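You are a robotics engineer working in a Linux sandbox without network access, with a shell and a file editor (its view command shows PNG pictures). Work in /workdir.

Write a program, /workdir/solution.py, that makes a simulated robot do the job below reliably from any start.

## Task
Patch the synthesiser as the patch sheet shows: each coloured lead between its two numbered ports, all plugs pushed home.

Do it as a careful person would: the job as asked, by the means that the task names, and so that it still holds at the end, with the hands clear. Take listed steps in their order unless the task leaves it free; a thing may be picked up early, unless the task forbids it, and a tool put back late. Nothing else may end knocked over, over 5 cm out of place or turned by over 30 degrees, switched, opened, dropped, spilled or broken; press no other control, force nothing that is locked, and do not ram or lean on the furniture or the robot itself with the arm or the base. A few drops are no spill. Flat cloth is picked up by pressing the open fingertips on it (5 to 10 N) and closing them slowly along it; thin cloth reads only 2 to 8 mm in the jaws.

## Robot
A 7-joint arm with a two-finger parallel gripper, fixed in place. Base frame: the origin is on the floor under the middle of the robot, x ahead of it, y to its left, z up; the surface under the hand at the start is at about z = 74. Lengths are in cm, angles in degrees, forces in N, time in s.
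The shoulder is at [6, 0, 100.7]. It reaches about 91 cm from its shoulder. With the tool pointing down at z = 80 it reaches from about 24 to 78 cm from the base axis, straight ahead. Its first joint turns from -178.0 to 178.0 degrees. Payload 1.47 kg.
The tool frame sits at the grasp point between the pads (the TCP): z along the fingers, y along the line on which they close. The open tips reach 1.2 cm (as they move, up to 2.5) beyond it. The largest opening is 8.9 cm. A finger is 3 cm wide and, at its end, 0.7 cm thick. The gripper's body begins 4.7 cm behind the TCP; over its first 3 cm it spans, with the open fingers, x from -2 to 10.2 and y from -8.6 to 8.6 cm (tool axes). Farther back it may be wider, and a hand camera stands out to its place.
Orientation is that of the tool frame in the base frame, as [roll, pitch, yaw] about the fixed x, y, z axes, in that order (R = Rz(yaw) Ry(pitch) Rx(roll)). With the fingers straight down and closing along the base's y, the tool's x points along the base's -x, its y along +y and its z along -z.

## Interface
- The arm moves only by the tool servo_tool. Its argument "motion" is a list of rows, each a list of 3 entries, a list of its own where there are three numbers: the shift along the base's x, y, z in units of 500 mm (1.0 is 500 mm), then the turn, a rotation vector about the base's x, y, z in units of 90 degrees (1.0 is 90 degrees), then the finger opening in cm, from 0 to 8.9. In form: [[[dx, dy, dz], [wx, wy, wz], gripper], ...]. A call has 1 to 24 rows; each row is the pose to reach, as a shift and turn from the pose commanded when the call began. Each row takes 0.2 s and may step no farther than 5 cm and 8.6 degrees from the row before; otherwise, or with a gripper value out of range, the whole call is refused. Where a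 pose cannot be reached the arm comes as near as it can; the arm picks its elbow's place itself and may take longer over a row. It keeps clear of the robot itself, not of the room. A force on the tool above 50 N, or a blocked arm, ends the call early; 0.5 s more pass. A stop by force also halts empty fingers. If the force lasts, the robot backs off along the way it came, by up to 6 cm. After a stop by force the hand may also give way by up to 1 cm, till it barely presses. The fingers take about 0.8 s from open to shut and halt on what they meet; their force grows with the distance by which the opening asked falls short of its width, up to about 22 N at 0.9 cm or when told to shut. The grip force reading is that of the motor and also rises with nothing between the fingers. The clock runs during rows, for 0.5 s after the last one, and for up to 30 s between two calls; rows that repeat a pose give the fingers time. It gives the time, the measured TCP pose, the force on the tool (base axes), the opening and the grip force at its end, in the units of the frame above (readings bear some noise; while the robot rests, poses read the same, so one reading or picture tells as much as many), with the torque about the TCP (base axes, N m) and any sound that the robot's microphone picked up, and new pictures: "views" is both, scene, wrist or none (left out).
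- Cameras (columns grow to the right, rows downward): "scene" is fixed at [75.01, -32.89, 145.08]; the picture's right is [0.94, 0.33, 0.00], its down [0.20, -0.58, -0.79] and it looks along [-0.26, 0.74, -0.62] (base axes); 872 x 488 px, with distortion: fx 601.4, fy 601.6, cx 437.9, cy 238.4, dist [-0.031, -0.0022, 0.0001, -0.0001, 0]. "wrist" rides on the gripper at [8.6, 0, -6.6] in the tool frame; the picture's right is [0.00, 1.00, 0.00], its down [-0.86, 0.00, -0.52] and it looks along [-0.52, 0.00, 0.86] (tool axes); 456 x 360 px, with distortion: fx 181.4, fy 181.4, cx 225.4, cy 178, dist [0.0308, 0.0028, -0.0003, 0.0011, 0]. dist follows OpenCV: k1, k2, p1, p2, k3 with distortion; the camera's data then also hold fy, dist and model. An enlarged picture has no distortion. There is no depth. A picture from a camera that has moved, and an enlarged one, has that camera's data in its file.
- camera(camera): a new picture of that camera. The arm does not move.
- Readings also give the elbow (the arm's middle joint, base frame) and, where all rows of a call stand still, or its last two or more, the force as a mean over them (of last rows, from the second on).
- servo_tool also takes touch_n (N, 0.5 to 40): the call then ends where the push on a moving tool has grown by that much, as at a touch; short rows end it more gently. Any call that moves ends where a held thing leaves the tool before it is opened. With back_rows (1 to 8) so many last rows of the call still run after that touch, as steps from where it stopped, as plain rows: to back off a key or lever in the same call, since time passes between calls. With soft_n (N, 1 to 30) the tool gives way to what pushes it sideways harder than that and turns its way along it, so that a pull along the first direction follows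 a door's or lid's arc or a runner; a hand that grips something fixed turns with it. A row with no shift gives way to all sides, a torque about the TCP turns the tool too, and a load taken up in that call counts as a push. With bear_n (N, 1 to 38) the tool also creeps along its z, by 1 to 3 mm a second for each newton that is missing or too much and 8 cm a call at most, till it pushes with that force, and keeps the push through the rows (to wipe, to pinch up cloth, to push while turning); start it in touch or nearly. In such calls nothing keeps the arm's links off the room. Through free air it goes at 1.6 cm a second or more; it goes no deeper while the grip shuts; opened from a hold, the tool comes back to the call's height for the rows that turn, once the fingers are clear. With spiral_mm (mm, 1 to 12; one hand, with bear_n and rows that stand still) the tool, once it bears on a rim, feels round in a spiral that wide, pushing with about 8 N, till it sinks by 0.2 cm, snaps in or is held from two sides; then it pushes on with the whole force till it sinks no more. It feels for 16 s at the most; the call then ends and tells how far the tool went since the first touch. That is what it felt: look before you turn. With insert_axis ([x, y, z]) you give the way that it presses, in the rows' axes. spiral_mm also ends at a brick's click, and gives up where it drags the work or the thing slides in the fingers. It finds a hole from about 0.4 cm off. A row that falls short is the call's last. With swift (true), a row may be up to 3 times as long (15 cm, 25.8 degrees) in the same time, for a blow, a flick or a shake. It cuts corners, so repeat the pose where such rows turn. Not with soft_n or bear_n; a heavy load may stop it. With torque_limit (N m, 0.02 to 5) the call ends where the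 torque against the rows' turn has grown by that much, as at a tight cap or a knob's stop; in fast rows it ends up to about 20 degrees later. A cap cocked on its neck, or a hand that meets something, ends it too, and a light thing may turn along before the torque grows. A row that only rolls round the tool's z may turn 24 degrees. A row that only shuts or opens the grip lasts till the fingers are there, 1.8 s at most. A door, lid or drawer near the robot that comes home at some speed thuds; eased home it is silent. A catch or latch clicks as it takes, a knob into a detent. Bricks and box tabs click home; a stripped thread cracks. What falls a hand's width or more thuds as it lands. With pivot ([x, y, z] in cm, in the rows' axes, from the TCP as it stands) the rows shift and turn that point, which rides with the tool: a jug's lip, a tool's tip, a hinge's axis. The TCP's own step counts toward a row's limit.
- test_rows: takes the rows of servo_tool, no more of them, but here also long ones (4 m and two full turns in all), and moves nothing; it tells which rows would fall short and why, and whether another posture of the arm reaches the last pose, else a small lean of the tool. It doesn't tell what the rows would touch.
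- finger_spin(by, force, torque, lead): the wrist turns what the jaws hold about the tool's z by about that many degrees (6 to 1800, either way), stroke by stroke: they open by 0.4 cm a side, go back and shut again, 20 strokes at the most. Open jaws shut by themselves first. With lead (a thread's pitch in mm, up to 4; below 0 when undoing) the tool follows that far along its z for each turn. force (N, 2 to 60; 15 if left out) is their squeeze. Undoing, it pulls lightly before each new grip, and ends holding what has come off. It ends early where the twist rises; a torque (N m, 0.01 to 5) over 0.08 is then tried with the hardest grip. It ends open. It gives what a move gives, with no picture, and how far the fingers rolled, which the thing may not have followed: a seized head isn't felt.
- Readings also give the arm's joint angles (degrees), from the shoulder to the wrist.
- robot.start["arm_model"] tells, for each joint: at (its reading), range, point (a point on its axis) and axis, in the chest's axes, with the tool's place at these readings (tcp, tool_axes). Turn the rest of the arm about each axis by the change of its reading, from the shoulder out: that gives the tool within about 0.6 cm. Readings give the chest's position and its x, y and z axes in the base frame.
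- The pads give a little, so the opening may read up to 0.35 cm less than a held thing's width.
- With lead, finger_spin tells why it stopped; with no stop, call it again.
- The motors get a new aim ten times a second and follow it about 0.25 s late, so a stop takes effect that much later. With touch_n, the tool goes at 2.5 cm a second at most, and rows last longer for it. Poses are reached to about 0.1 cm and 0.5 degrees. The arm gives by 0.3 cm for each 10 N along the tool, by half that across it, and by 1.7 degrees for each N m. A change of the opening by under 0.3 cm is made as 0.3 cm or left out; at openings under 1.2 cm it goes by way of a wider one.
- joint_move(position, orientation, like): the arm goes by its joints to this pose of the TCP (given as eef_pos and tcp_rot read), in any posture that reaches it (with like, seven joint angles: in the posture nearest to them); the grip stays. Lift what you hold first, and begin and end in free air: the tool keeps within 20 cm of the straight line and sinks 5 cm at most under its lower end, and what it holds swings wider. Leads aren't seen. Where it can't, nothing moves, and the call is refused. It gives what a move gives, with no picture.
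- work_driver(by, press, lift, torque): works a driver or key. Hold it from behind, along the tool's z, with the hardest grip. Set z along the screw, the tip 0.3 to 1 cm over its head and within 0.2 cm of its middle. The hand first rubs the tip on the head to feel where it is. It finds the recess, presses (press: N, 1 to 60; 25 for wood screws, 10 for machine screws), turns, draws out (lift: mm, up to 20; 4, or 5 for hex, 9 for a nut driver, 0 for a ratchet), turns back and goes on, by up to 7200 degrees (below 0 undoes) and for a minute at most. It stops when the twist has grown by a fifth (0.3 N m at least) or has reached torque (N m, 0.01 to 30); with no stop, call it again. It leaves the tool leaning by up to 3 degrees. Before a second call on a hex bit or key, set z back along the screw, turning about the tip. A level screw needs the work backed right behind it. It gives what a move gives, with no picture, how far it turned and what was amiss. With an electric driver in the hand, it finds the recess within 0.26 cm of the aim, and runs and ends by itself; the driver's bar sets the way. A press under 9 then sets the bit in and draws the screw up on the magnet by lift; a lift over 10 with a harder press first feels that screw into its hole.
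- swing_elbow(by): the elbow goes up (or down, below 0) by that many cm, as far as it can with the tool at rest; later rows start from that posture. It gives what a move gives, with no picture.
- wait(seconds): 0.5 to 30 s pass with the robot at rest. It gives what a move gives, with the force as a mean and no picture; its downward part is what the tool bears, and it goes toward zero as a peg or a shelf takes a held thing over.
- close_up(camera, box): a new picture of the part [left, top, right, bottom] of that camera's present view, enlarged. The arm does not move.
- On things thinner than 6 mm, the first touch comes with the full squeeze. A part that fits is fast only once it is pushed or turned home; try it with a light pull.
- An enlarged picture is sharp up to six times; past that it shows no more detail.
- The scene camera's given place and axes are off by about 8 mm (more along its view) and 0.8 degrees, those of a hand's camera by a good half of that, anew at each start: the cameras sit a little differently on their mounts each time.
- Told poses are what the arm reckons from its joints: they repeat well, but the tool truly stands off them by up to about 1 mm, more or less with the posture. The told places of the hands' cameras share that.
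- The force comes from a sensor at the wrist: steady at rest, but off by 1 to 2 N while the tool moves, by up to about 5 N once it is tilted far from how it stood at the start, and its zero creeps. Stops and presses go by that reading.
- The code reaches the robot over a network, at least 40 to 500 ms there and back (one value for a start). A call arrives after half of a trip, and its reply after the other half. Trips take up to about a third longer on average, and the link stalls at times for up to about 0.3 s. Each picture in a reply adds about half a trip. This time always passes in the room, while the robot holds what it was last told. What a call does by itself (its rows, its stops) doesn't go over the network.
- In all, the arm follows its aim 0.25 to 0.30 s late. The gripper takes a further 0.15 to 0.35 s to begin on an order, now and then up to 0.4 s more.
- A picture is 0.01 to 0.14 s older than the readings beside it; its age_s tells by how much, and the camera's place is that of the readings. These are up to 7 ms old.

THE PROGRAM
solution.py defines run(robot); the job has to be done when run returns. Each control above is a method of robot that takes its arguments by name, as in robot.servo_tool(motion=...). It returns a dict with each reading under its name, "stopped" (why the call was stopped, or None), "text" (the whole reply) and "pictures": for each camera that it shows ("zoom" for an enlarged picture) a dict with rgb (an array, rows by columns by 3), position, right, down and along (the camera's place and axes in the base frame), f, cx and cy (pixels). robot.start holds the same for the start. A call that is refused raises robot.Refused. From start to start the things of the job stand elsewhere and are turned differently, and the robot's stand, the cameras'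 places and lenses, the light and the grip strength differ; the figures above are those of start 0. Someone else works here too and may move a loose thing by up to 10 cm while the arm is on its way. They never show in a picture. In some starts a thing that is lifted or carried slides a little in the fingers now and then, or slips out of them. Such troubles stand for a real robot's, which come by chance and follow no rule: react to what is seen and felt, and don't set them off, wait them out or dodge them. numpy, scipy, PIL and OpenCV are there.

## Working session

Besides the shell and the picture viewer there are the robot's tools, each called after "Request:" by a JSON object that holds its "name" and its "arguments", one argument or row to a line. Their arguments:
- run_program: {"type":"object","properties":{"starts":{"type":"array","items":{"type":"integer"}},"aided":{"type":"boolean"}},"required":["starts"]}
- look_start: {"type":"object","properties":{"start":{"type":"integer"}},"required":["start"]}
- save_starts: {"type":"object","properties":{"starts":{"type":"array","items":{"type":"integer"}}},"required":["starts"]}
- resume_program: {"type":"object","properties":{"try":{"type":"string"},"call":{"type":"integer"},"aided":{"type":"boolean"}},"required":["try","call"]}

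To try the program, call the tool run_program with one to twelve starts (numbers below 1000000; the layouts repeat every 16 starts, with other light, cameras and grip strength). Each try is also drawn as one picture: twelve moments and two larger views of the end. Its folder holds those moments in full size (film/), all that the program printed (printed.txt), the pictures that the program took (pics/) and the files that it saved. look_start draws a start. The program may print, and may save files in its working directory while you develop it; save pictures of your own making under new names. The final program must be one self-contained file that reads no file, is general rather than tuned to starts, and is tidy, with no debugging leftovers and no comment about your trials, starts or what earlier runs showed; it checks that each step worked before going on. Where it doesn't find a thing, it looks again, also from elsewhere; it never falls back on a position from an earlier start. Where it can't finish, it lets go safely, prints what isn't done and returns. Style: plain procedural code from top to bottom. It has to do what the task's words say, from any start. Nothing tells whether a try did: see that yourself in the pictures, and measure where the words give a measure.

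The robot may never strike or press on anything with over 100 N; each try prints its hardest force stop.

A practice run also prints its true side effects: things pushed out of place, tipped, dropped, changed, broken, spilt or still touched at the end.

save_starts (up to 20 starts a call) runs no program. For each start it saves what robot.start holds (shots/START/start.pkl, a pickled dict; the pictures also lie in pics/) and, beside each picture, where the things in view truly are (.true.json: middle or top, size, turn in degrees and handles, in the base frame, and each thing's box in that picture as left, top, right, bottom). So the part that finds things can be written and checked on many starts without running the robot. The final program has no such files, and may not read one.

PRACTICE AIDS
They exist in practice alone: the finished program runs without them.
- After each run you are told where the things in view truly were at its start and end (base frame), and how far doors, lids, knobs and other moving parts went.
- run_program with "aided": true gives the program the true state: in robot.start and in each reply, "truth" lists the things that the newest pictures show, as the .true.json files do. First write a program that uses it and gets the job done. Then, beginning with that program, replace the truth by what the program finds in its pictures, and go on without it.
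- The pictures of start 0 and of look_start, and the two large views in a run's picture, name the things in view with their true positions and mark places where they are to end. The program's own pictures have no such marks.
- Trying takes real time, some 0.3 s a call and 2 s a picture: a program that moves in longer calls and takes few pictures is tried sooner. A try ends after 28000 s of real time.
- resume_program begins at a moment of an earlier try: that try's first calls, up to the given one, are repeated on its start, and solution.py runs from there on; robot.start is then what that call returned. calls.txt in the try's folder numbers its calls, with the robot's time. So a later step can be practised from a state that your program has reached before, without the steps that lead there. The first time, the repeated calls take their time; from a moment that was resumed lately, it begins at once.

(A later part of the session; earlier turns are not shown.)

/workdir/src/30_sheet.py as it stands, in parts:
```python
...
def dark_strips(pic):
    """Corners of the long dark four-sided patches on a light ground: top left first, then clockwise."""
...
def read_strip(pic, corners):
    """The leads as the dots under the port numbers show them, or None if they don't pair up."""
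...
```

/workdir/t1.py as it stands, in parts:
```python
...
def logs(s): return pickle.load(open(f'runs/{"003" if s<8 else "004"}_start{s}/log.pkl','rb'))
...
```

```bash
cd /workdir; cat dev.py; cat t8.py; cat t10.py; cat t11.py; cat t14.py
```

```text
import pickle, json, numpy as np, cv2
from PIL import Image
from scipy.spatial.transform import Rotation as Rot
def axes(p): return np.array([p['right'],p['down'],p['along']],float)
def proj(p,X):
    X=np.asarray(X,float)
    q=(X-np.asarray(p['position']))@axes(p).T
    x=q[...,0]/q[...,2]; y=q[...,1]/q[...,2]
    if p.get('dist') is not None:
        k1,k2,p1,p2,k3=p['dist']; r2=x*x+y*y
        s=1+r2*(k1+r2*(k2+r2*k3))
        x,y=x*s+2*p1*x*y+p2*(r2+2*x*x), y*s+p1*(r2+2*y*y)+2*p2*x*y
    return np.stack([p['cx']+p['f']*x,p['cy']+p.get('fy',p['f'])*y],-1)
def ray(p,uv):
    uv=np.asarray(uv,float).reshape(-1,1,2)
    K=np.array([[p['f'],0,p['cx']],[0,p.get('fy',p['f']),p['cy']],[0,0,1]])
    n=cv2.undistortPoints(uv,K,np.asarray(p['dist'],float) if p.get('dist') is not None else None).reshape(-1,2)
    d=np.c_[n,np.ones(len(n))]@axes(p)
    return d/np.linalg.norm(d,axis=1,keepdims=True)
def tri(ps,uvs):
    A=np.zeros((3,3));b=np.zeros(3)
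    for p,uv in zip(ps,uvs):
        d=ray(p,uv)[0]; M=np.eye(3)-np.outer(d,d); A+=M;b+=M@p['position']
    return np.linalg.solve(A,b)
def onz(p,uv,z):
    d=ray(p,uv); return np.asarray(p['position'])+d*((z-p['position'][2])/d[:,2])[:,None]
def load(path):
    p=json.load(open(path+'.json')); p={k:(np.array(v) if isinstance(v,list) else v) for k,v in p.items()}
    p['rgb']=np.array(Image.open(path+'.png').convert('RGB')); return p
def sheet(ims,cols,name='v/w.png',flip=False,scale=1):
    ims=[np.ascontiguousarray(i[::-1,::-1] if flip else i) for i in ims]
    ims=[cv2.cvtColor(i,cv2.COLOR_GRAY2RGB) if i.ndim==2 else i for i in ims]
    h=max(i.shape[0] for i in ims); w=max(i.shape[1] for i in ims)
    rows=-(-len(ims)//cols); out=np.zeros((rows*h,cols*w,3),np.uint8)
    for k,i in enumerate(ims): out[k//cols*h:k//cols*h+i.shape[0],k%cols*w:k%cols*w+i.shape[1]]=i
    if scale!=1: out=cv2.resize(out,None,fx=scale,fy=scale,interpolation=cv2.INTER_AREA if scale<1 else cv2.INTER_CUBIC)
    Image.fromarray(out).save(name)
import dev,pickle,json,numpy as np,t1,time
for f in ('10_base','30_sheet','40_synth','50_leads'): exec(open(f'src/{f}.py').read())
def mkjob(s):
    for i in (1,0):
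        p=list(t1.logs(s)[i]['pictures'].values())[0]
        rd=[x for x in (read_strip(p,k) for k in dark_strips(p)) if x]
        if rd: break
    leads=rd[len(rd)//2]
    return SimpleNamespace(leads=leads,seated={})
COL=np.array([[0,80,255],[255,140,0],[150,0,220],[255,90,150],[255,255,255]])
def show(v): return np.uint8(np.clip(v['shares']@COL,0,255))
if __name__=='__main__':
    job=mkjob(0)
    P=pickle.load(open('runs/007_start0/pics.pkl','rb'))
    ims=[]
    for k,d in ((58,25),(21,18),(46,18),(59,18),(93,18),(106,18),(19,15),(14,13)):
        t=time.time(); v=with_shares(job,P[k]['pic'],d); print(time.time()-t)
        ims+=[v['rgb'],show(v)]
    dev.sheet(ims,4,flip=True,scale=0.85)
from t8 import *
np.set_printoptions(suppress=True,linewidth=200,precision=2)
st=pickle.load(open('shots/0/start.pkl','rb')); exec(open('src/20_arm.py').read()); lens=lens_on_tool(st)
def view(job,pic,rot,mount,d):
    R=Rotation.from_euler('xyz',rot,degrees=True)
    p=remounted(pic,mount); p['hand axes']=R.apply(camera_axes(lens))
    return with_shares(job,p,d)
IDX=dict(blue=0,orange=1,purple=2,pink=3,white=4)
def truths(tr,colour):
    out={tuple(np.round(t['centre'])):t for t in tr if t['name']==colour+' synth plug' and t['centre'][2]<77.2}
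    return list(out.values())
def cmp(p,T):
    if not T: return 'no truth'
    c=p[:3]-1.1*plug_axis(p); t=min(T,key=lambda t:np.linalg.norm(c-t['centre'])); d=c-t['centre']
    return np.array([d@ahead(p[3]),d@rightward(p[3]),d[2],(p[3]-t['yaw'])%180-90,p[4],t['tilt']])
if __name__=='__main__':
    job=mkjob(0); P=pickle.load(open('runs/007_start0/pics.pkl','rb'))
    for k in (9,20,33,45,58,69,80,92,105,117):
        V=[view(job,P[j]['pic'],P[j]['rot'],P[j]['mount'],d) for j,d in ((k,25),(k+1,19),(k+2,16))]
        col=P[k]['tag']['colour']; S=P[k+1]['synth']; T=truths(P[k]['truth'],col)
        t=time.time(); LOG.clear(); a=find_plugs(V[:1],IDX[col],S[:3]-17*ahead(S[3]),S[3],64,32); t1_=time.time()-t
        print(k,col,len(T),'%.1fs'%t1_,[np.round(l[:2],2).tolist() for l in LOG])
        for p in a: print('     1 view',cmp(p,T))
        for p in a:
            t=time.time(); LOG.clear(); b=find_plugs(V,IDX[col],p[:3]-1.5*plug_axis(p),S[3],10,10)
            print('     3 views','%.1fs'%(time.time()-t),[np.round(l[:2],2).tolist() for l in LOG],*[cmp(q,T) for q in b])
from t10 import *
exec(open('src/40_synth.py').read())
def refit(pics, synth, reaches=(0.9, 0.4)):
    x = synth.copy()
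    for reach in reaches:
        seen = [sight_ports(pic, x, reach) for pic in pics]
        def misfit(v):
            return np.concatenate([port_misfit(pic, v, s) for pic, s in zip(pics, seen)] + [(v - synth) * [1.0, 1.0, 8.0, 0.5]])
        f=least_squares(misfit, x, loss="soft_l1", f_scale=1.5); x=f.x
    return x,[len(s[0]) for s in seen],np.median(np.abs(f.fun))
def rim_shift(pic, plug, reach=0.9):
    axis, right = plug_axis(plug), rightward(plug[3])
    angle = np.radians(np.r_[-55:-19:4, 23:56:4])[:, None]
    arc = plug[:3] + (RADIUS - 0.02) * (np.sin(angle) * right + np.cos(angle) * np.cross(right, axis))
    shifts = np.arange(-reach, reach + 0.01, 0.02)
    logs = np.log(cv2.GaussianBlur(pic["rgb"].astype(np.float32), (0, 0), 1.0) + 8)
    inside, outside = (sample(pic, logs, arc + (shifts[:, None, None] + d) * axis) for d in (-0.07, 0.07))
    step = np.linalg.norm(np.median(inside - outside, axis=1), axis=1)
    return shifts, step
P=pickle.load(open('runs/007_start0/pics.pkl','rb'))
S0=P[9]['synth']; F=ahead(S0[3]); Rr=rightward(S0[3])
def rel(x,n): 
    d=port_places(x)[n-1]-port_places(S0)[n-1]; return np.array([d@F,d@Rr,d[2],x[3]-S0[3]])
for k in (13,24,37,49,62,73,84,96,109):
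    pics=[remounted(P[j]['pic'],P[j]['mount']) for j in (k,k+1)]; n=P[k]['tag']['port']
    x,c,m=refit(pics,P[k]['synth']); 
    o=k-4; y,c2,m2=refit([remounted(P[o]['pic'],P[o]['mount'])],P[k]['synth'])
    print(k,n,rel(x,n),c,round(m,2),' overview',rel(y,n),c2,round(m2,2))
for k in (12,14,23,25,36,38,48,50,61,72,83,95,97,108):
    e=P[k]; R=Rotation.from_euler('xyz',e['rot'],degrees=True); nose=np.array(e['pos'])+R.apply(e['tag']['N'])
    sh,st_=rim_shift(remounted(e['pic'],e['mount']),np.r_[nose,bearing(R.apply([-1,0,0])),0])
    j=st_.argmax(); far=np.abs(sh-sh[j])>0.2
    print(k,e['tag']['colour'],e['tag']['N'],'shift %.2f step %.2f next %.2f'%(sh[j],st_[j],st_[far].max()))
print('seated')
for k in (17,18,19,30,31,32,42,43,44,55,56,57,102,103,104):
    e=P[k]; S=e['synth']; nose=port_places(S)[e['tag']['port']-1]
    sh,st_=rim_shift(remounted(e['pic'],e['mount']),np.r_[nose,S[3],0])
    j=st_.argmax(); far=np.abs(sh-sh[j])>0.2
    print(k,e['tag']['colour'],'shift %.2f step %.2f next %.2f at %.2f'%(sh[j],st_[j],st_[far].max(),sh[far][st_[far].argmax()]))
from t10 import *
def draw_chart(chart,plugs=(),path=None,scale=3):
    grid,f=chart; im=np.uint8(np.clip(f[...,:5]@COL+f[...,5:]*50,0,255))
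    im=cv2.resize(im,None,fx=scale,fy=scale,interpolation=cv2.INTER_NEAREST)
    px=lambda p:(int(((p[0]-grid[0,0,0])/CHART_CELL+0.5)*scale),int(((grid[0,0,1]-p[1])/CHART_CELL+0.5)*scale))
    for g,h in plugs:
        pts=[px(g+a*ahead(h)+b*rightward(h)) for a,b in ((1.7,1.75),(1.7,-1.75),(-1.9,-1.75),(-1.9,1.75))]
        cv2.polylines(im,[np.array(pts)],True,(0,255,0),1)
    if path is not None:
        for p in path: cv2.circle(im,px(p),2,(0,255,255),-1)
    return im
if __name__=='__main__':
    job=mkjob(0); P=pickle.load(open('runs/007_start0/pics.pkl','rb')); ims=[]
    for k in (20,45,58,80,92,105):
        V=[view(job,P[j]['pic'],P[j]['rot'],P[j]['mount'],d) for j,d in ((k,25),(k+1,19),(k+2,16))]
        col=P[k]['tag']['colour']; job.synth=S=P[k+1]['synth']; T=truths(P[k]['truth'],col)
        c=onz=dev.onz(V[2],[228,180],75)[0]
        p=find_plugs(job,V,IDX[col],c,4,4)[0]
        t=time.time(); ch=chart_clutter(V,grasp_point(p),14); t1_=time.time()-t
        t=time.time(); path,ev=trace_cable(V,IDX[col],p)
        print(k,col,cmp(p,T),'way %.2f'%in_the_way(ch,IDX[col],grasp_point(p),p[3]),'%.1f %.1f s'%(t1_,time.time()-t),path[::3,2],ev[::3])
        im=V[1]['rgb'].copy()
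        for u in project(V[1],path).astype(int): cv2.circle(im,tuple(map(int,u)),2,(0,255,255),-1)
        ims+=[im[::-1,::-1],draw_chart(ch,[(grasp_point(p),p[3])],path,3)]
    dev.sheet(ims,4,scale=0.8)
```

View /workdir/start0/pics/000_scene.png

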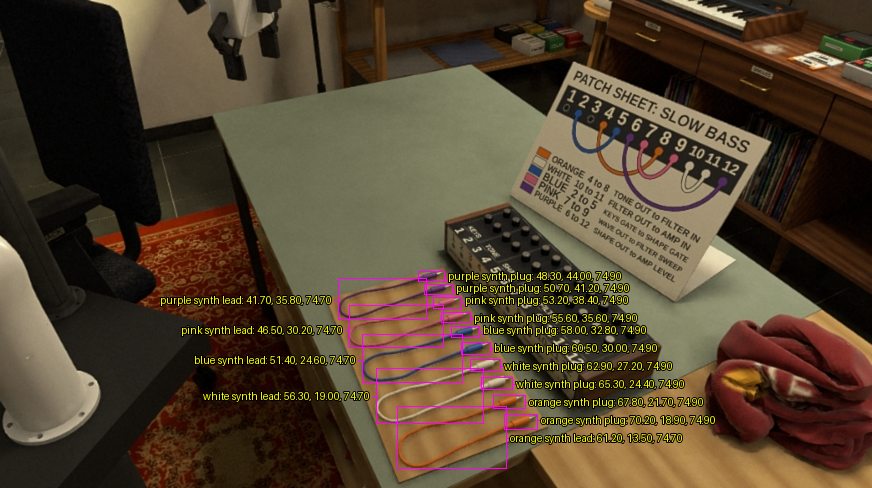

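```bash
cd /workdir && ls runs runs/007_start0 runs/007_start0/film; sed -n 1,120p runs/007_start0/out.txt | cut -c1-190
```

```text
runs:
002_start0
003_start0
003_start1
003_start2
003_start3
003_start4
003_start5
003_start6
003_start7
004_start10
004_start11
004_start12
004_start13
004_start14
004_start15
004_start8
004_start9
005_start0
006_start0
007_start0

runs/007_start0:
calls.txt
film
film.png
out.txt
pics
pics.pkl
printed.txt
solution.py

runs/007_start0/film:
00_0s.png
01_31s.png
02_65s.png
03_98s.png
04_139s.png
05_190s.png
06_253s.png
07_346s.png
08_445s.png
09_504s.png
10_563s.png
11_612s.png
   5.9    . [56.27, 28.76, 90.9] [179.8, 25.1, -138.9] [0.1, 0.3, 0.0] 8.88 j7 149.90
   7.2    . [56.25, 28.76, 90.92] [179.8, 25.1, -138.9] [0.1, 0.4, -0.2] 8.88 j7 150.00
   7.2    pic 0 survey_synth
  10.9    . [55.24, 30.46, 91.48] [-179.9, 47.8, -135.0] [0.3, -0.1, -0.3] 8.88 j7 67.70
  10.9    pic 1 survey_synth
  10.9    pic 2 survey_synth
  14.1    . [54.49, 36.79, 85.55] [-167.0, 19.9, -130.4] [0.2, -0.6, -0.5] 8.88 j7 159.20
  14.1    pic 3 survey_synth
  14.1    pic 4 survey_synth
  17.3    . [63.1, 28.33, 85.39] [169.2, 19.5, -116.4] [0.2, -0.2, -0.1] 8.88 j7 111.10
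  17.3    pic 5 survey_synth
  17.3    pic 6 survey_synth
  20.5    . [55.9, 31.1, 84.55] [-180.0, 0.2, -135.1] [0.3, -0.5, 0.0] 8.88 j7 153.60
  20.5    pic 7 survey_synth
  20.5    pic 8 survey_synth
  20.5 survey [62.57, 38.24, 77.58, 45.1] [0.06, -0.11, -0.42, -0.28, -0.43, -0.01] 85 0.70
  24.5    . [54.09, 29.78, 88.59] [-179.9, 9.7, -134.6] [0.5, 0.2, -0.6] 8.88 j7 152.20
  24.5    pic 9 run
  24.5 white synth [62.54, 38.2, 77.58, 45.05] 9 [([66.1, 25.1, 74.9], -4, 90), ([63.7, 27.9, 74.9], -4, 90)]
  27.5    . [67.42, 26.18, 86.12] [179.9, 9.9, -139.3] [0.1, 0.0, -0.2] 8.88 j7 145.40
  27.5    pic 10 run
  29.4    . [64.34, 23.62, 81.61] [-180.0, 10.1, -139.0] [0.2, 0.4, -0.2] 2.28 j7 140.50
  29.4    pic 11 run
  31.0    . [64.4, 23.52, 77.9] [-180.0, 10.1, -139.0] [0.5, -0.2, -0.5] 2.28 j7 138.50
  33.4    . [64.37, 23.56, 77.24] [-180.0, 10.0, -138.9] [0.0, 0.7, 0.3] 2.28 j7 138.20 stopped in row 7: the force on the tool changed by as much as was asked; the commanded pose now lies o
  34.5    . [64.36, 23.57, 77.32] [180.0, 10.1, -139.0] [0.5, 0.4, -0.4] 2.28 j7 138.20
  36.9    . [64.36, 23.57, 77.31] [180.0, 10.1, -139.0] [0.6, 0.5, -0.3] 1.08 j7 138.20
  36.9 grip 1.08 77.31 [-1.89, 0.01, 2.79]
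  36.9    pic 12 run
  38.5    . [64.36, 23.55, 81.7] [180.0, 10.1, -139.0] [0.3, -0.1, -0.6] 1.08 j7 140.50
  39.9    . [68.99, 24.91, 81.8] [-179.8, 9.9, -134.7] [0.1, 0.0, -0.2] 1.08 j7 138.30
  41.2    . [69.14, 25.05, 80.0] [179.9, 9.9, -135.0] [0.4, 0.0, -0.3] 1.08 j7 138.00
  41.2    pic 13 run
  41.2    pic 14 run
  43.0    . [69.3, 25.21, 79.97] [179.9, 9.9, -135.0] [0.1, 0.0, -0.6] 1.08 j7 138.30
  44.4    . [69.3, 25.2, 79.97] [179.9, 9.9, -135.0] [0.1, -0.2, -0.5] 1.08 j7 138.30
  46.7    . [70.22, 26.1, 79.96] [179.9, 9.7, -135.0] [-2.7, -2.6, 0.8] 1.08 j7 139.70
  46.7 push [-0.81, 0.02, -0.05] [-3.78, -0.21, 1.33] [-0.1, 0.3, 0.03] [0.09, -0.06, 0.03]
  46.7    pic 15 push_home
  48.4    . [70.29, 26.19, 79.95] [-179.9, 9.9, -134.9] [-2.2, -1.6, -1.0] 1.08 j7 139.70
  48.4 push [-0.68, 0.01, -0.05] [-2.66, -0.5, -0.24] [0.1, 0.1, -0.03] [-0.01, -0.08, 0.01]
  49.7    . [70.41, 26.31, 79.93] [-179.9, 10.0, -134.9] [-3.1, -2.3, 0.4] 1.08 j7 139.80
  49.7 push [-0.51, 0.01, -0.06] [-3.71, -0.53, 0.55] [0.1, -0.0, -0.03] [0.0, -0.01, 0.01]
  51.1    . [70.45, 26.35, 79.94] [180.0, 9.9, -134.9] [-3.8, -2.6, -0.2] 1.08 j7 140.00
  51.1 push [-0.46, 0.01, -0.06] [-4.52, -0.96, 0.2] [0.0, 0.1, -0.05] [-0.02, -0.11, 0.02]
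  52.4    . [70.45, 26.36, 79.97] [-179.9, 9.8, -135.0] [-4.2, -3.6, -0.2] 1.08 j7 140.20
  52.4 push [-0.46, 0.01, -0.03] [-5.47, -0.42, 0.38] [0.1, 0.2, 0.06] [-0.04, -0.09, 0.01]
  53.8    . [70.55, 26.43, 79.95] [179.8, 10.0, -135.1] [-6.0, -5.3, 0.2] 1.08 j7 140.10
  53.8 push [-0.33, 0.02, -0.04] [-7.58, -0.57, 0.66] [-0.2, -0.0, 0.11] [0.11, -0.11, 0.05]
  55.1    . [70.56, 26.45, 79.96] [179.8, 9.9, -135.2] [-6.5, -6.1, 0.4] 1.08 j7 140.30
  55.1 push [-0.31, 0.02, -0.04] [-8.8, -0.28, 1.01] [-0.2, 0.1, 0.21] [0.05, -0.11, 0.03]
  56.5    . [70.66, 26.58, 79.96] [179.8, 9.9, -135.2] [-7.3, -5.7, 0.4] 1.08 j7 140.40
  56.5 push [-0.15, -0.0, -0.04] [-9.22, -1.21, 0.86] [-0.2, 0.1, 0.21] [0.02, -0.15, 0.04]
  57.8    . [70.76, 26.64, 79.95] [-180.0, 9.7, -134.7] [-6.1, -5.6, -0.4] 1.08 j7 140.30
  57.8 push [-0.04, 0.01, -0.06] [-8.31, -0.58, 0.0] [0.0, 0.3, -0.25] [0.06, -0.16, 0.03]
  59.1    . [70.88, 26.74, 79.94] [-179.9, 10.0, -135.0] [-6.2, -5.7, -0.5] 1.08 j7 140.70 heard: snap
  59.1 push [0.13, 0.05, -0.05] [-8.54, -0.18, 0.19] [0.1, 0.0, 0.07] [-0.01, -0.2, 0.01]
  60.5    . [70.9, 26.76, 79.95] [-179.9, 9.9, -135.1] [-7.5, -7.4, 0.5] 1.08 j7 140.90
  60.5 push [0.15, 0.05, -0.05] [-10.62, -0.38, 0.96] [0.1, 0.1, 0.17] [0.1, -0.24, 0.02]
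  61.9    . [70.91, 26.77, 79.95] [180.0, 9.7, -135.1] [-10.9, -8.5, 1.6] 1.08 j7 141.00
  61.9 push [0.16, 0.04, -0.06] [-13.53, -1.57, 2.09] [-0.0, 0.3, 0.15] [0.07, -0.24, 0.01]
  63.2    . [70.92, 26.76, 79.95] [179.8, 9.6, -134.9] [-12.9, -10.0, 2.2] 1.08 j7 140.70
  63.2 push [0.15, 0.04, -0.06] [-16.27, -2.09, 2.8] [-0.2, 0.4, -0.09] [0.1, -0.33, 0.0]
  63.2    pic 16 push_home
  64.9    . [70.9, 26.76, 79.95] [-179.9, 10.2, -134.9] [-2.7, -5.2, -2.4] 1.08 j7 140.40
  64.9 ease [0.16, 0.04, -0.04] [-5.84, 1.7, -2.15]
  66.2    . [70.9, 26.76, 79.95] [180.0, 10.2, -134.9] [-2.7, -4.3, -2.7] 1.08 j7 140.30
  66.2 ease [0.16, 0.04, -0.04] [-5.01, 1.21, -2.35]
  67.6    . [70.89, 26.75, 79.94] [-179.9, 10.4, -134.8] [-1.1, -3.1, -2.5] 1.08 j7 140.10
  67.6 ease [0.16, 0.04, -0.04] [-2.79, 1.31, -2.04]
  69.5    . [70.81, 27.02, 80.15] [-179.7, 10.9, -134.8] [0.4, 0.2, -0.5] 2.09 j7 140.10
  69.5    pic 17 run
  71.4    . [70.36, 26.47, 83.68] [179.9, 10.1, -134.9] [0.5, 0.2, -0.5] 2.09 j7 141.00
  71.4    pic 18 run
  73.2    . [67.24, 23.49, 87.05] [179.8, 10.0, -134.9] [0.0, -0.1, -0.4] 8.88 j7 138.80
  73.2    pic 19 run
  75.7    . [54.08, 29.65, 88.67] [-179.9, 9.6, -135.0] [0.4, 0.5, -0.6] 8.88 j7 153.50
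  75.7    pic 20 run
  75.7 white synth [62.56, 38.22, 77.58, 45.08] 8 [([63.8, 30.5, 75.0], 22, 90)]
  78.8    . [64.43, 32.1, 86.1] [179.9, 10.5, -113.0] [0.4, 0.2, -0.6] 8.88 j7 125.50
  78.8    pic 21 run
  80.6    . [62.98, 28.37, 81.6] [-180.0, 9.7, -113.0] [-0.1, 0.0, -0.1] 2.33 j7 120.60
  80.6    pic 22 run
  82.3    . [62.91, 28.36, 77.91] [-180.0, 9.7, -113.0] [-0.3, -0.3, -0.8] 2.33 j7 119.00
  84.5    . [62.93, 28.35, 77.2] [-180.0, 9.7, -113.0] [0.9, 0.1, 0.0] 2.33 j7 118.70 stopped in row 7: the force on the tool changed by as much as was asked; the commanded pose now lies on 
  85.6    . [62.94, 28.35, 77.3] [-180.0, 9.7, -113.0] [0.5, 0.1, -0.3] 2.33 j7 118.70
  88.0    . [62.93, 28.35, 77.29] [-179.6, 10.0, -112.9] [0.7, 0.1, -0.2] 1.08 j7 118.40
  88.0 grip 1.08 77.29 [-1.91, 0.03, 2.66]
  88.0    pic 23 run
  89.7    . [62.92, 28.38, 81.72] [179.7, 10.1, -113.1] [-0.1, 0.0, -0.6] 1.08 j7 120.30
  91.4    . [66.78, 27.05, 81.59] [180.0, 10.0, -134.6] [-0.4, 0.5, -0.5] 1.08 j7 140.40
  92.8    . [66.96, 27.28, 79.87] [-180.0, 10.0, -135.1] [-0.1, 0.0, -0.5] 1.08 j7 140.60
  92.8    pic 24 run
  92.8    pic 25 run
  94.5    . [67.25, 27.38, 79.91] [-180.0, 10.0, -135.1] [0.2, -0.1, -0.6] 1.08 j7 140.70
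  95.9    . [67.24, 27.38, 79.91] [-180.0, 10.0, -135.1] [0.2, -0.5, -0.6] 1.08 j7 140.70
  98.3    . [68.04, 28.23, 79.95] [179.8, 9.7, -135.1] [-4.5, -2.2, 1.3] 1.08 j7 141.90
  98.3 push [-0.87, 0.05, 0.07] [-4.61, -1.94, 1.93] [-0.2, 0.3, 0.15] [0.04, -0.06, 0.05]
  98.3    pic 26 push_home
  99.9    . [68.07, 28.28, 79.96] [179.9, 9.6, -135.2] [-4.0, -3.0, 0.2] 1.08 j7 142.30
  99.9 push [-0.82, 0.05, 0.07] [-4.76, -0.9, 0.83] [-0.1, 0.4, 0.26] [-0.02, -0.11, 0.01]
 101.3    . [68.18, 28.38, 79.93] [180.0, 9.7, -134.8] [-3.0, -2.7, -0.2] 1.08 j7 142.00
 101.3 push [-0.67, 0.04, 0.05] [-3.87, -0.51, 0.48] [0.0, 0.3, -0.12] [0.06, -0.08, 0.03]
 102.6    . [68.27, 28.49, 79.92] [180.0, 10.2, -135.0] [-3.6, -2.6, -0.8] 1.08 j7 141.90
 102.6 push [-0.51, 0.04, 0.06] [-4.19, -0.74, 0.03] [0.0, -0.2, 0.08] [-0.04, -0.07, 0.01]
 104.0    . [68.28, 28.49, 79.92] [179.9, 10.2, -135.0] [-4.9, -3.3, -0.2] 1.08 j7 141.90
 104.0 push [-0.5, 0.04, 0.06] [-5.56, -1.29, 0.52] [-0.1, -0.2, 0.06] [-0.04, -0.05, 0.02]
 105.3    . [68.32, 28.54, 79.92] [179.9, 10.1, -135.0] [-6.4, -5.2, 1.1] 1.08 j7 142.10
 105.3 push [-0.44, 0.03, 0.05] [-7.99, -1.26, 1.5] [-0.1, -0.1, 0.06] [0.04, -0.07, 0.04]
 106.7    . [68.37, 28.6, 79.94] [-179.8, 9.6, -135.0] [-5.2, -5.7, 0.1] 1.08 j7 142.70
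 106.7 push [-0.38, 0.04, 0.05] [-8.4, -0.61, 1.36] [0.2, 0.4, 0.11] [0.01, -0.22, 0.0]
 108.0    . [68.38, 28.61, 79.94] [-179.9, 9.4, -135.0] [-7.6, -6.7, 1.1] 1.08 j7 142.70
 108.0 push [-0.38, 0.04, 0.05] [-10.06, -0.81, 1.85] [0.1, 0.6, 0.1] [0.04, -0.23, 0.04]
 109.4    . [68.43, 28.64, 79.92] [-180.0, 9.7, -134.7] [-9.0, -8.1, 1.4] 1.08 j7 142.30
 109.4 push [-0.31, 0.03, 0.04] [-11.95, -1.03, 1.96] [0.0, 0.3, -0.22] [0.06, -0.23, 0.04]
 110.7    . [68.46, 28.68, 79.92] [179.8, 9.7, -134.9] [-11.1, -8.3, 1.7] 1.08 j7 142.40
 110.7 push [-0.26, 0.02, 0.04] [-13.46, -2.25, 2.21] [-0.2, 0.3, -0.05] [0.03, -0.3, 0.06]
 110.7    pic 27 push_home
 112.4    . [68.47, 28.7, 79.92] [179.8, 9.6, -135.0] [-10.7, -9.0, 0.5] 1.08 j7 142.60
 112.4 push [-0.24, 0.02, 0.03] [-13.88, -1.48, 1.29] [-0.2, 0.4, 0.05] [0.02, -0.35, 0.04]
```

```bash
cd /workdir && grep -n -i -E "heard|left the|stopped" runs/007_start0/out.txt | cut -c1-330; grep -n -i "heard" runs/005_start0/* runs/006_start0/* 2>/dev/null| cut -c1-250; cat runs/007_start0/printed.txt | head -30; head -20 runs/007_start0/calls.txt
```

```text
25:  33.4    . [64.37, 23.56, 77.24] [-180.0, 10.0, -138.9] [0.0, 0.7, 0.3] 2.28 j7 138.20 stopped in row 7: the force on the tool changed by as much as was asked; the commanded pose now lies on the row's line, as far along as the tool got
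56:  59.1    . [70.88, 26.74, 79.94] [-179.9, 10.0, -135.0] [-6.2, -5.7, -0.5] 1.08 j7 140.70 heard: snap
85:  84.5    . [62.93, 28.35, 77.2] [-180.0, 9.7, -113.0] [0.9, 0.1, 0.0] 2.33 j7 118.70 stopped in row 7: the force on the tool changed by as much as was asked; the commanded pose now lies on the row's line, as far along as the tool got
123: 115.1    . [68.66, 28.95, 79.89] [-179.5, 10.2, -135.1] [-8.0, -9.2, -0.9] 1.08 j7 143.00 heard: snap
151: 140.8    . [49.76, 40.42, 77.21] [-179.9, 9.9, -139.0] [-0.2, -0.1, 0.3] 2.33 j7 165.30 stopped in row 8: the force on the tool changed by as much as was asked; the commanded pose now lies on the row's line, as far along as the tool got
184: 170.4    . [73.03, 24.49, 79.92] [-180.0, 9.9, -135.1] [-7.0, -5.9, 0.5] 1.08 j7 140.70 heard: snap
216: 200.2    . [49.87, 39.69, 77.19] [179.9, 10.0, -67.0] [0.0, -0.4, 0.7] 2.33 j7 91.80 stopped in row 9: the force on the tool changed by as much as was asked; the commanded pose now lies on the row's line, as far along as the tool got
228: 215.1    . [59.07, 36.85, 79.89] [180.0, 9.9, -135.0] [0.2, -0.2, -0.3] 1.08 j7 153.50 stopped in row 8: the force on the tool changed by as much as was asked; the commanded pose now lies on the row's line, as far along as the tool got
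263: 237.6    . [60.0, 37.84, 79.87] [179.8, 10.3, -135.0] [-7.6, -8.5, -1.9] 1.08 j7 153.90 heard: snap
290: 262.3    . [57.21, 32.05, 77.34] [180.0, 10.5, -139.2] [1.0, 1.2, 2.1] 2.35 j7 151.80 stopped in row 9: the force on the tool changed by as much as was asked; the commanded pose now lies on the row's line, as far along as the tool got
296: 274.0    . [49.2, 44.75, 81.81] [-179.9, 9.9, -134.8] [0.3, 0.1, -0.3] 0.00 j7 167.40 heard: thud
352: 320.4    . [55.95, 36.47, 77.95] [-180.0, 10.1, -132.0] [0.1, 0.8, 0.5] 2.33 j7 150.00 stopped in row 6: the force on the tool changed by as much as was asked; the commanded pose now lies on the row's line, as far along as the tool got
357: 325.2    . [55.87, 36.43, 82.28] [-179.9, 10.1, -132.1] [-0.1, -0.1, -0.5] 0.00 j7 152.20 stopped in row 3: the held thing left the tool; the commanded pose is now the measured one
418: 374.6    . [54.2, 35.53, 77.55] [-179.7, 10.3, -134.1] [-0.1, -0.4, 0.7] 2.28 j7 152.00 stopped in row 6: the force on the tool changed by as much as was asked; the commanded pose now lies on the row's line, as far along as the tool got
430: 388.1    . [65.7, 30.52, 80.42] [179.7, 10.2, -135.2] [-0.4, -0.1, -0.8] 0.00 j7 145.60 stopped in row 8: the held thing left the tool; the commanded pose is now the measured one
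485: 431.1    . [54.02, 38.3, 77.21] [179.9, 9.9, -102.7] [0.7, 0.3, 0.6] 2.23 j7 122.80 stopped in row 9: the force on the tool changed by as much as was asked; the commanded pose now lies on the row's line, as far along as the tool got
521: 460.3    . [61.98, 35.57, 79.89] [180.0, 10.0, -135.3] [-8.2, -8.5, -0.1] 1.08 j7 151.90 heard: snap
551: 486.5    . [66.93, 20.86, 77.54] [180.0, 10.4, -139.2] [1.8, 0.3, 1.3] 2.28 j7 137.60 stopped in row 7: the force on the tool changed by as much as was asked; the commanded pose now lies on the row's line, as far along as the tool got
557: 493.0    . [62.87, 26.64, 82.14] [179.8, 9.8, -138.1] [0.4, -0.8, -0.4] 0.00 j7 145.50 stopped in row 4: the held thing left the tool; the commanded pose is now the measured one
618: 542.9    . [66.91, 21.05, 77.46] [179.9, 10.2, -142.1] [0.3, 0.4, 0.6] 2.28 j7 140.40 stopped in row 7: the force on the tool changed by as much as was asked; the commanded pose now lies on the row's line, as far along as the tool got
630: 557.4    . [63.41, 32.39, 80.55] [-179.9, 9.6, -135.3] [-1.0, -4.4, -0.6] 0.29 j7 148.30 stopped in row 8: the force on the tool changed by as much as was asked; the commanded pose now lies on the row's line, as far along as the tool got
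runs/006_start0/solution.py:60:        print(np.round([e@F,e@Rr,e[2]],2),np.round([fo@F,fo@Rr,fo[2]],1),rr['grip_width'],rr['stopped'] or '',[x['centre'] for x in tp],[k for k in rr if 'sound' in k or 'heard' in k],file=out)
1 5.9 s joint_move
2 7.2 s servo_tool
3 7.4 s camera
4 8.7 s test_rows
5 10.9 s servo_tool
6 11.1 s camera
7 11.4 s close_up
8 11.7 s test_rows
9 14.1 s servo_tool
10 14.3 s camera
11 14.6 s close_up
12 14.9 s test_rows
13 17.3 s servo_tool
14 17.5 s camera
15 17.8 s close_up
16 18.1 s test_rows
17 20.5 s servo_tool
18 20.7 s camera
19 21.0 s close_up
20 24.5 s servo_tool
```

View /workdir/runs/007_start0/film.png

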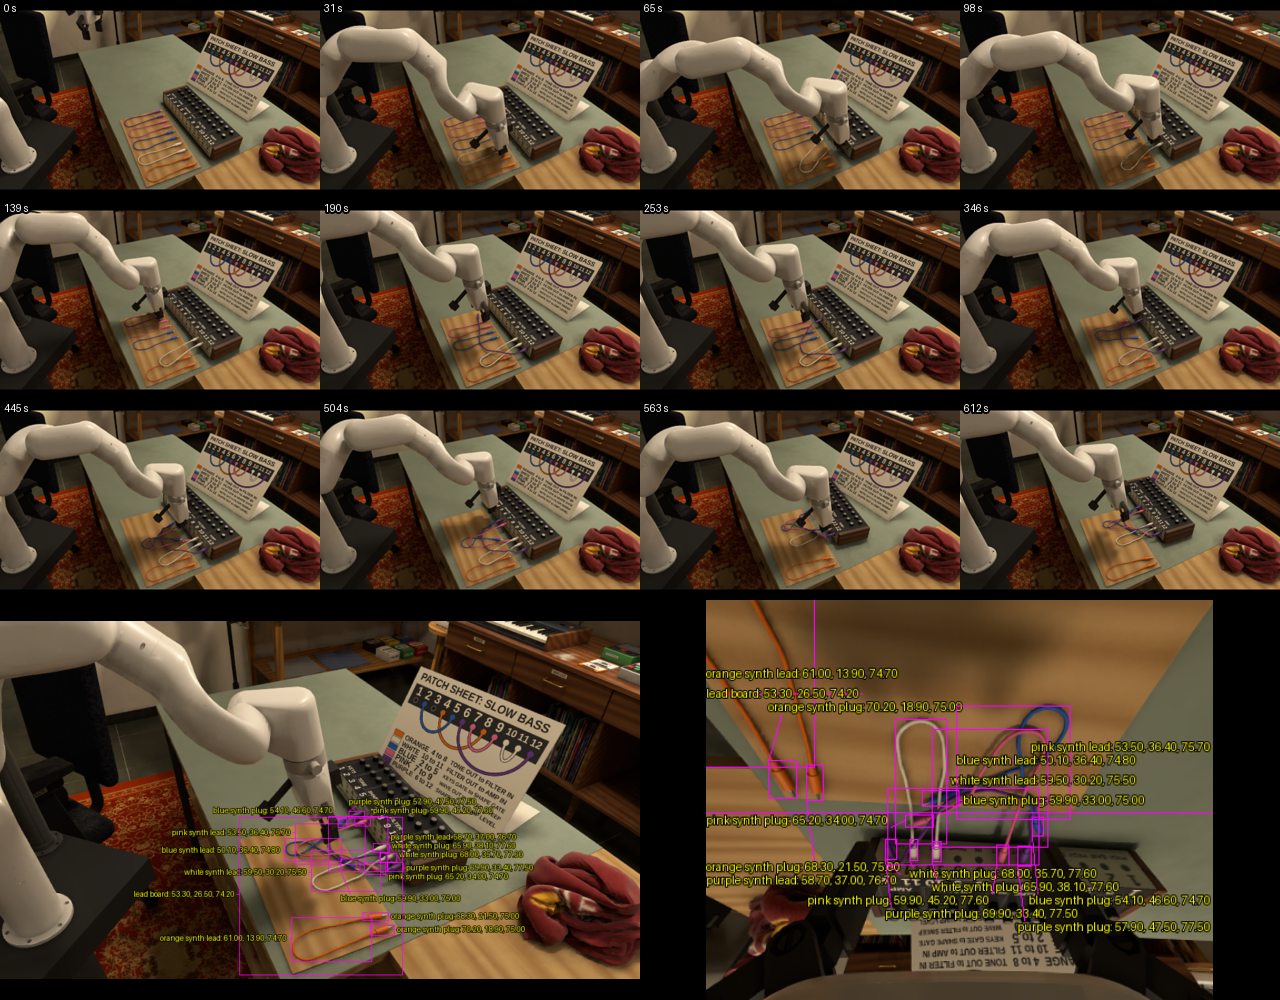

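```bash
cd /workdir && cat t1.py | head -20 && cat > t15.py <<'E'
from t8 import *
for s in range(16):
    L=t1.logs(s); p=list(L[0]['pictures'].values())[0]
    c=list(dark_strips(p)); r=[read_strip(p,k) for k in c]
    print(s,L[0]['eef_pos'],L[0]['tcp_rot'],len(c),sum(x is not None for x in r),sorted({tuple(int(v) for v in np.r_[k.mean(0),np.ptp(k[:,0])]//10*10) for k in c}))
print([k for k in L[0]])
E
python3 t15.py; sed -n 1,40p runs/003_start0/solution.py
```

```text
from dev import *
import time
from scipy.optimize import least_squares
PITCH=3.1
def logs(s): return pickle.load(open(f'runs/{"003" if s<8 else "004"}_start{s}/log.pkl','rb'))
def unit(h): h=np.radians(h); return np.array([np.cos(h),np.sin(h),0.]),np.array([np.sin(h),-np.cos(h),0.])
UP=np.array([0,0,1.])
def warp(p,img,o,a,b,w,h,res):
    xs=(np.arange(int(round(w/res))+1))*res-w/2; ys=(np.arange(int(round(h/res))+1))*res-h/2
    X=o+xs[None,:,None]*a+ys[:,None,None]*b
    uv=proj(p,X).astype(np.float32)
    return cv2.remap(img,uv[...,0],uv[...,1],cv2.INTER_LINEAR)
def grey(p): return np.log(p['rgb'].astype(np.float32).mean(2)+8)
def port_score(g,res):
    k=int(1.0/res); y,x=np.mgrid[-k:k+1,-k:k+1]*res; r=np.hypot(x,y); an=np.arctan2(y,x)
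    disc=(r<0.45).astype(np.float32); c=cv2.filter2D(g,-1,disc/disc.sum())
    ring=[]
    for q in range(8):
        m=((r>0.68)&(r<0.95)&(np.cos(an-q*np.pi/4)>0.9)).astype(np.float32); ring.append(cv2.filter2D(g,-1,m/m.sum()))
    return np.min(ring,0)-c
0 [56.94, 29.46, 98.95] [179.8, 54.8, -139.5] 6 2 [(200, 260, 30), (280, 180, 130), (280, 180, 140), (320, 90, 70)]
1 [55.69, 13.88, 98.85] [179.7, 55.1, -135.1] 11 3 [(170, 140, 40), (190, 260, 30), (220, 100, 40), (260, 180, 120), (290, 100, 60), (290, 180, 60)]
2 [51.49, 27.25, 99.01] [179.7, 54.7, -136.2] 12 3 [(160, 90, 80), (170, 140, 40), (190, 260, 30), (270, 180, 120), (300, 180, 60), (310, 90, 70)]
3 [29.6, 44.16, 98.88] [-180.0, 54.9, -89.9] 11 1 [(110, 100, 70), (190, 260, 30), (210, 110, 70), (270, 180, 120), (290, 110, 60), (290, 180, 80), (300, 180, 60)]
4 [48.54, 20.94, 98.86] [-179.8, 54.9, -135.0] 9 3 [(170, 140, 30), (190, 260, 30), (260, 180, 110), (260, 180, 120), (290, 180, 50), (300, 100, 90)]
5 [55.65, 13.92, 98.88] [-179.5, 54.6, -134.4] 13 4 [(190, 260, 30), (190, 280, 30), (240, 180, 110), (260, 180, 70), (350, 140, 60)]
6 [55.66, 28.12, 98.85] [-179.8, 54.9, -135.2] 10 4 [(110, 190, 40), (190, 250, 30), (190, 260, 30), (260, 180, 130), (290, 100, 80), (290, 180, 90)]
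7 [55.64, 13.96, 98.87] [179.8, 55.3, -134.8] 9 3 [(100, 190, 40), (190, 260, 30), (240, 180, 120), (270, 180, 60), (340, 140, 50)]
8 [39.21, -24.5, 98.9] [179.6, 54.7, 179.6] 9 3 [(190, 260, 30), (200, 100, 60), (270, 180, 120), (290, 180, 70), (340, 90, 80)]
9 [55.71, 21.0, 98.85] [179.6, 54.9, -135.1] 7 1 [(190, 260, 30), (240, 180, 120), (260, 180, 80), (270, 180, 60), (350, 140, 50), (370, 90, 60)]
10 [54.89, 26.22, 98.94] [-179.5, 55.0, 137.1] 14 2 [(100, 190, 40), (180, 250, 30), (180, 260, 30), (230, 180, 110), (230, 180, 120), (340, 140, 50), (340, 140, 60), (340, 140, 70)]
11 [55.68, 14.02, 98.93] [-179.8, 54.8, -134.8] 14 5 [(110, 100, 60), (110, 190, 50), (190, 250, 30), (190, 260, 30), (250, 180, 120), (280, 100, 60), (290, 180, 60)]
12 [56.41, 21.4, 98.9] [-179.9, 54.7, -135.4] 8 1 [(110, 190, 40), (170, 140, 40), (270, 180, 130), (290, 180, 90), (310, 90, 70), (320, 180, 30)]
13 [52.97, 18.09, 98.92] [-179.7, 54.5, -134.1] 9 1 [(110, 190, 80), (190, 260, 30), (210, 100, 70), (220, 100, 40), (250, 180, 120), (280, 180, 60), (360, 140, 60)]
14 [55.68, 20.96, 98.83] [179.7, 54.8, -135.3] 14 2 [(170, 140, 40), (190, 260, 30), (270, 180, 120), (280, 90, 100), (290, 100, 60), (300, 100, 60), (300, 180, 60)]
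15 [40.32, 47.3, 98.94] [-179.7, 55.0, -177.9] 9 3 [(90, 190, 50), (180, 200, 60), (180, 260, 30), (210, 180, 30), (250, 180, 120), (280, 180, 60)]
['stopped', 'text', 'clock', 'eef_pos', 'tcp_rot', 'force', 'torque', 'grip_width', 'grasp_force', 'joint angles', 'elbow', "joints allow a turn about the tool's z of", 'chest position', 'chest axes', 'truth', 'pictures']
import numpy as np, pickle, time
from scipy.spatial.transform import Rotation as Rot

def tool_rot(heading, tilt=0.0, roll=0.0):
    return Rot.from_euler('ZXY', [heading, roll, -tilt], degrees=True) * Rot.from_matrix(np.diag([-1.,1,-1]))

def run(robot):
    st = robot.start
    log=[]
    cur=[st]
    def move(p, R, grip, **kw):
        p0=np.array(cur[0]['eef_pos']); R0=Rot.from_euler('xyz',cur[0]['tcp_rot'],degrees=True)
        d=np.array(p)-p0; w=(R*R0.inv()).as_rotvec(degrees=True)
        n=int(max(np.linalg.norm(d)/4,np.linalg.norm(w)/7,1))+1
        rows=[[list(d*k/n/50),list(w*k/n/90),grip] for k in range(1,n+1)]
        r=robot.servo_tool(motion=rows,**kw); cur[0]=r
        print(r['stopped'],r['clock'],np.round(np.array(r['eef_pos'])-p,2),r['joint angles'])
        log.append(r)
        return r
    th=st['truth']
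    pl=np.array([t['centre'] for t in th if 'plug' in t['name']])
    c=pl.mean(0)
    v=pl[0]-pl[-1]
    h=np.degrees(np.arctan2(v[1],v[0]))+90
    f=np.array([np.cos(np.radians(h)),np.sin(np.radians(h)),0]); l=np.array([-f[1],f[0],0])
    az=np.degrees(np.arctan2(c[1],c[0]-6))
    s=-1 if az>h else 1
    r=robot.joint_move(position=list(c+[0,0,24]-3*f),orientation=list(tool_rot(h,45).as_euler('xyz',degrees=True)),like=[az,10,0,100,0,30,170*s])
    print(az,h,r['text']); cur[0]=r
    def zoom(box):
        log.append(robot.close_up(camera='wrist',box=box))
    move(c+[0,0,24]-3*f,tool_rot(h,55),8.9,views='wrist')
    zoom([114,60,342,240])
    move(c+[0,0,15]-3*f,tool_rot(h,25),8.9,views='wrist')
    zoom([50,60,240,210]); zoom([216,60,406,210])
    move(c+[0,0,16]-3*f,tool_rot(h,0),8.9,views='wrist')
    move(c+[0,0,12]-2*f+s*8*l,tool_rot(h+s*10,20,-s*15),8.9,views='wrist')
    move(c+[0,0,12]-2*f-s*4*l,tool_rot(h+s*35,20,s*10),8.9,views='wrist')
    move(c+[0,0,8]+1*f,tool_rot(h,10),8.9,views='wrist')
    pickle.dump(log,open('log.pkl','wb'))
```

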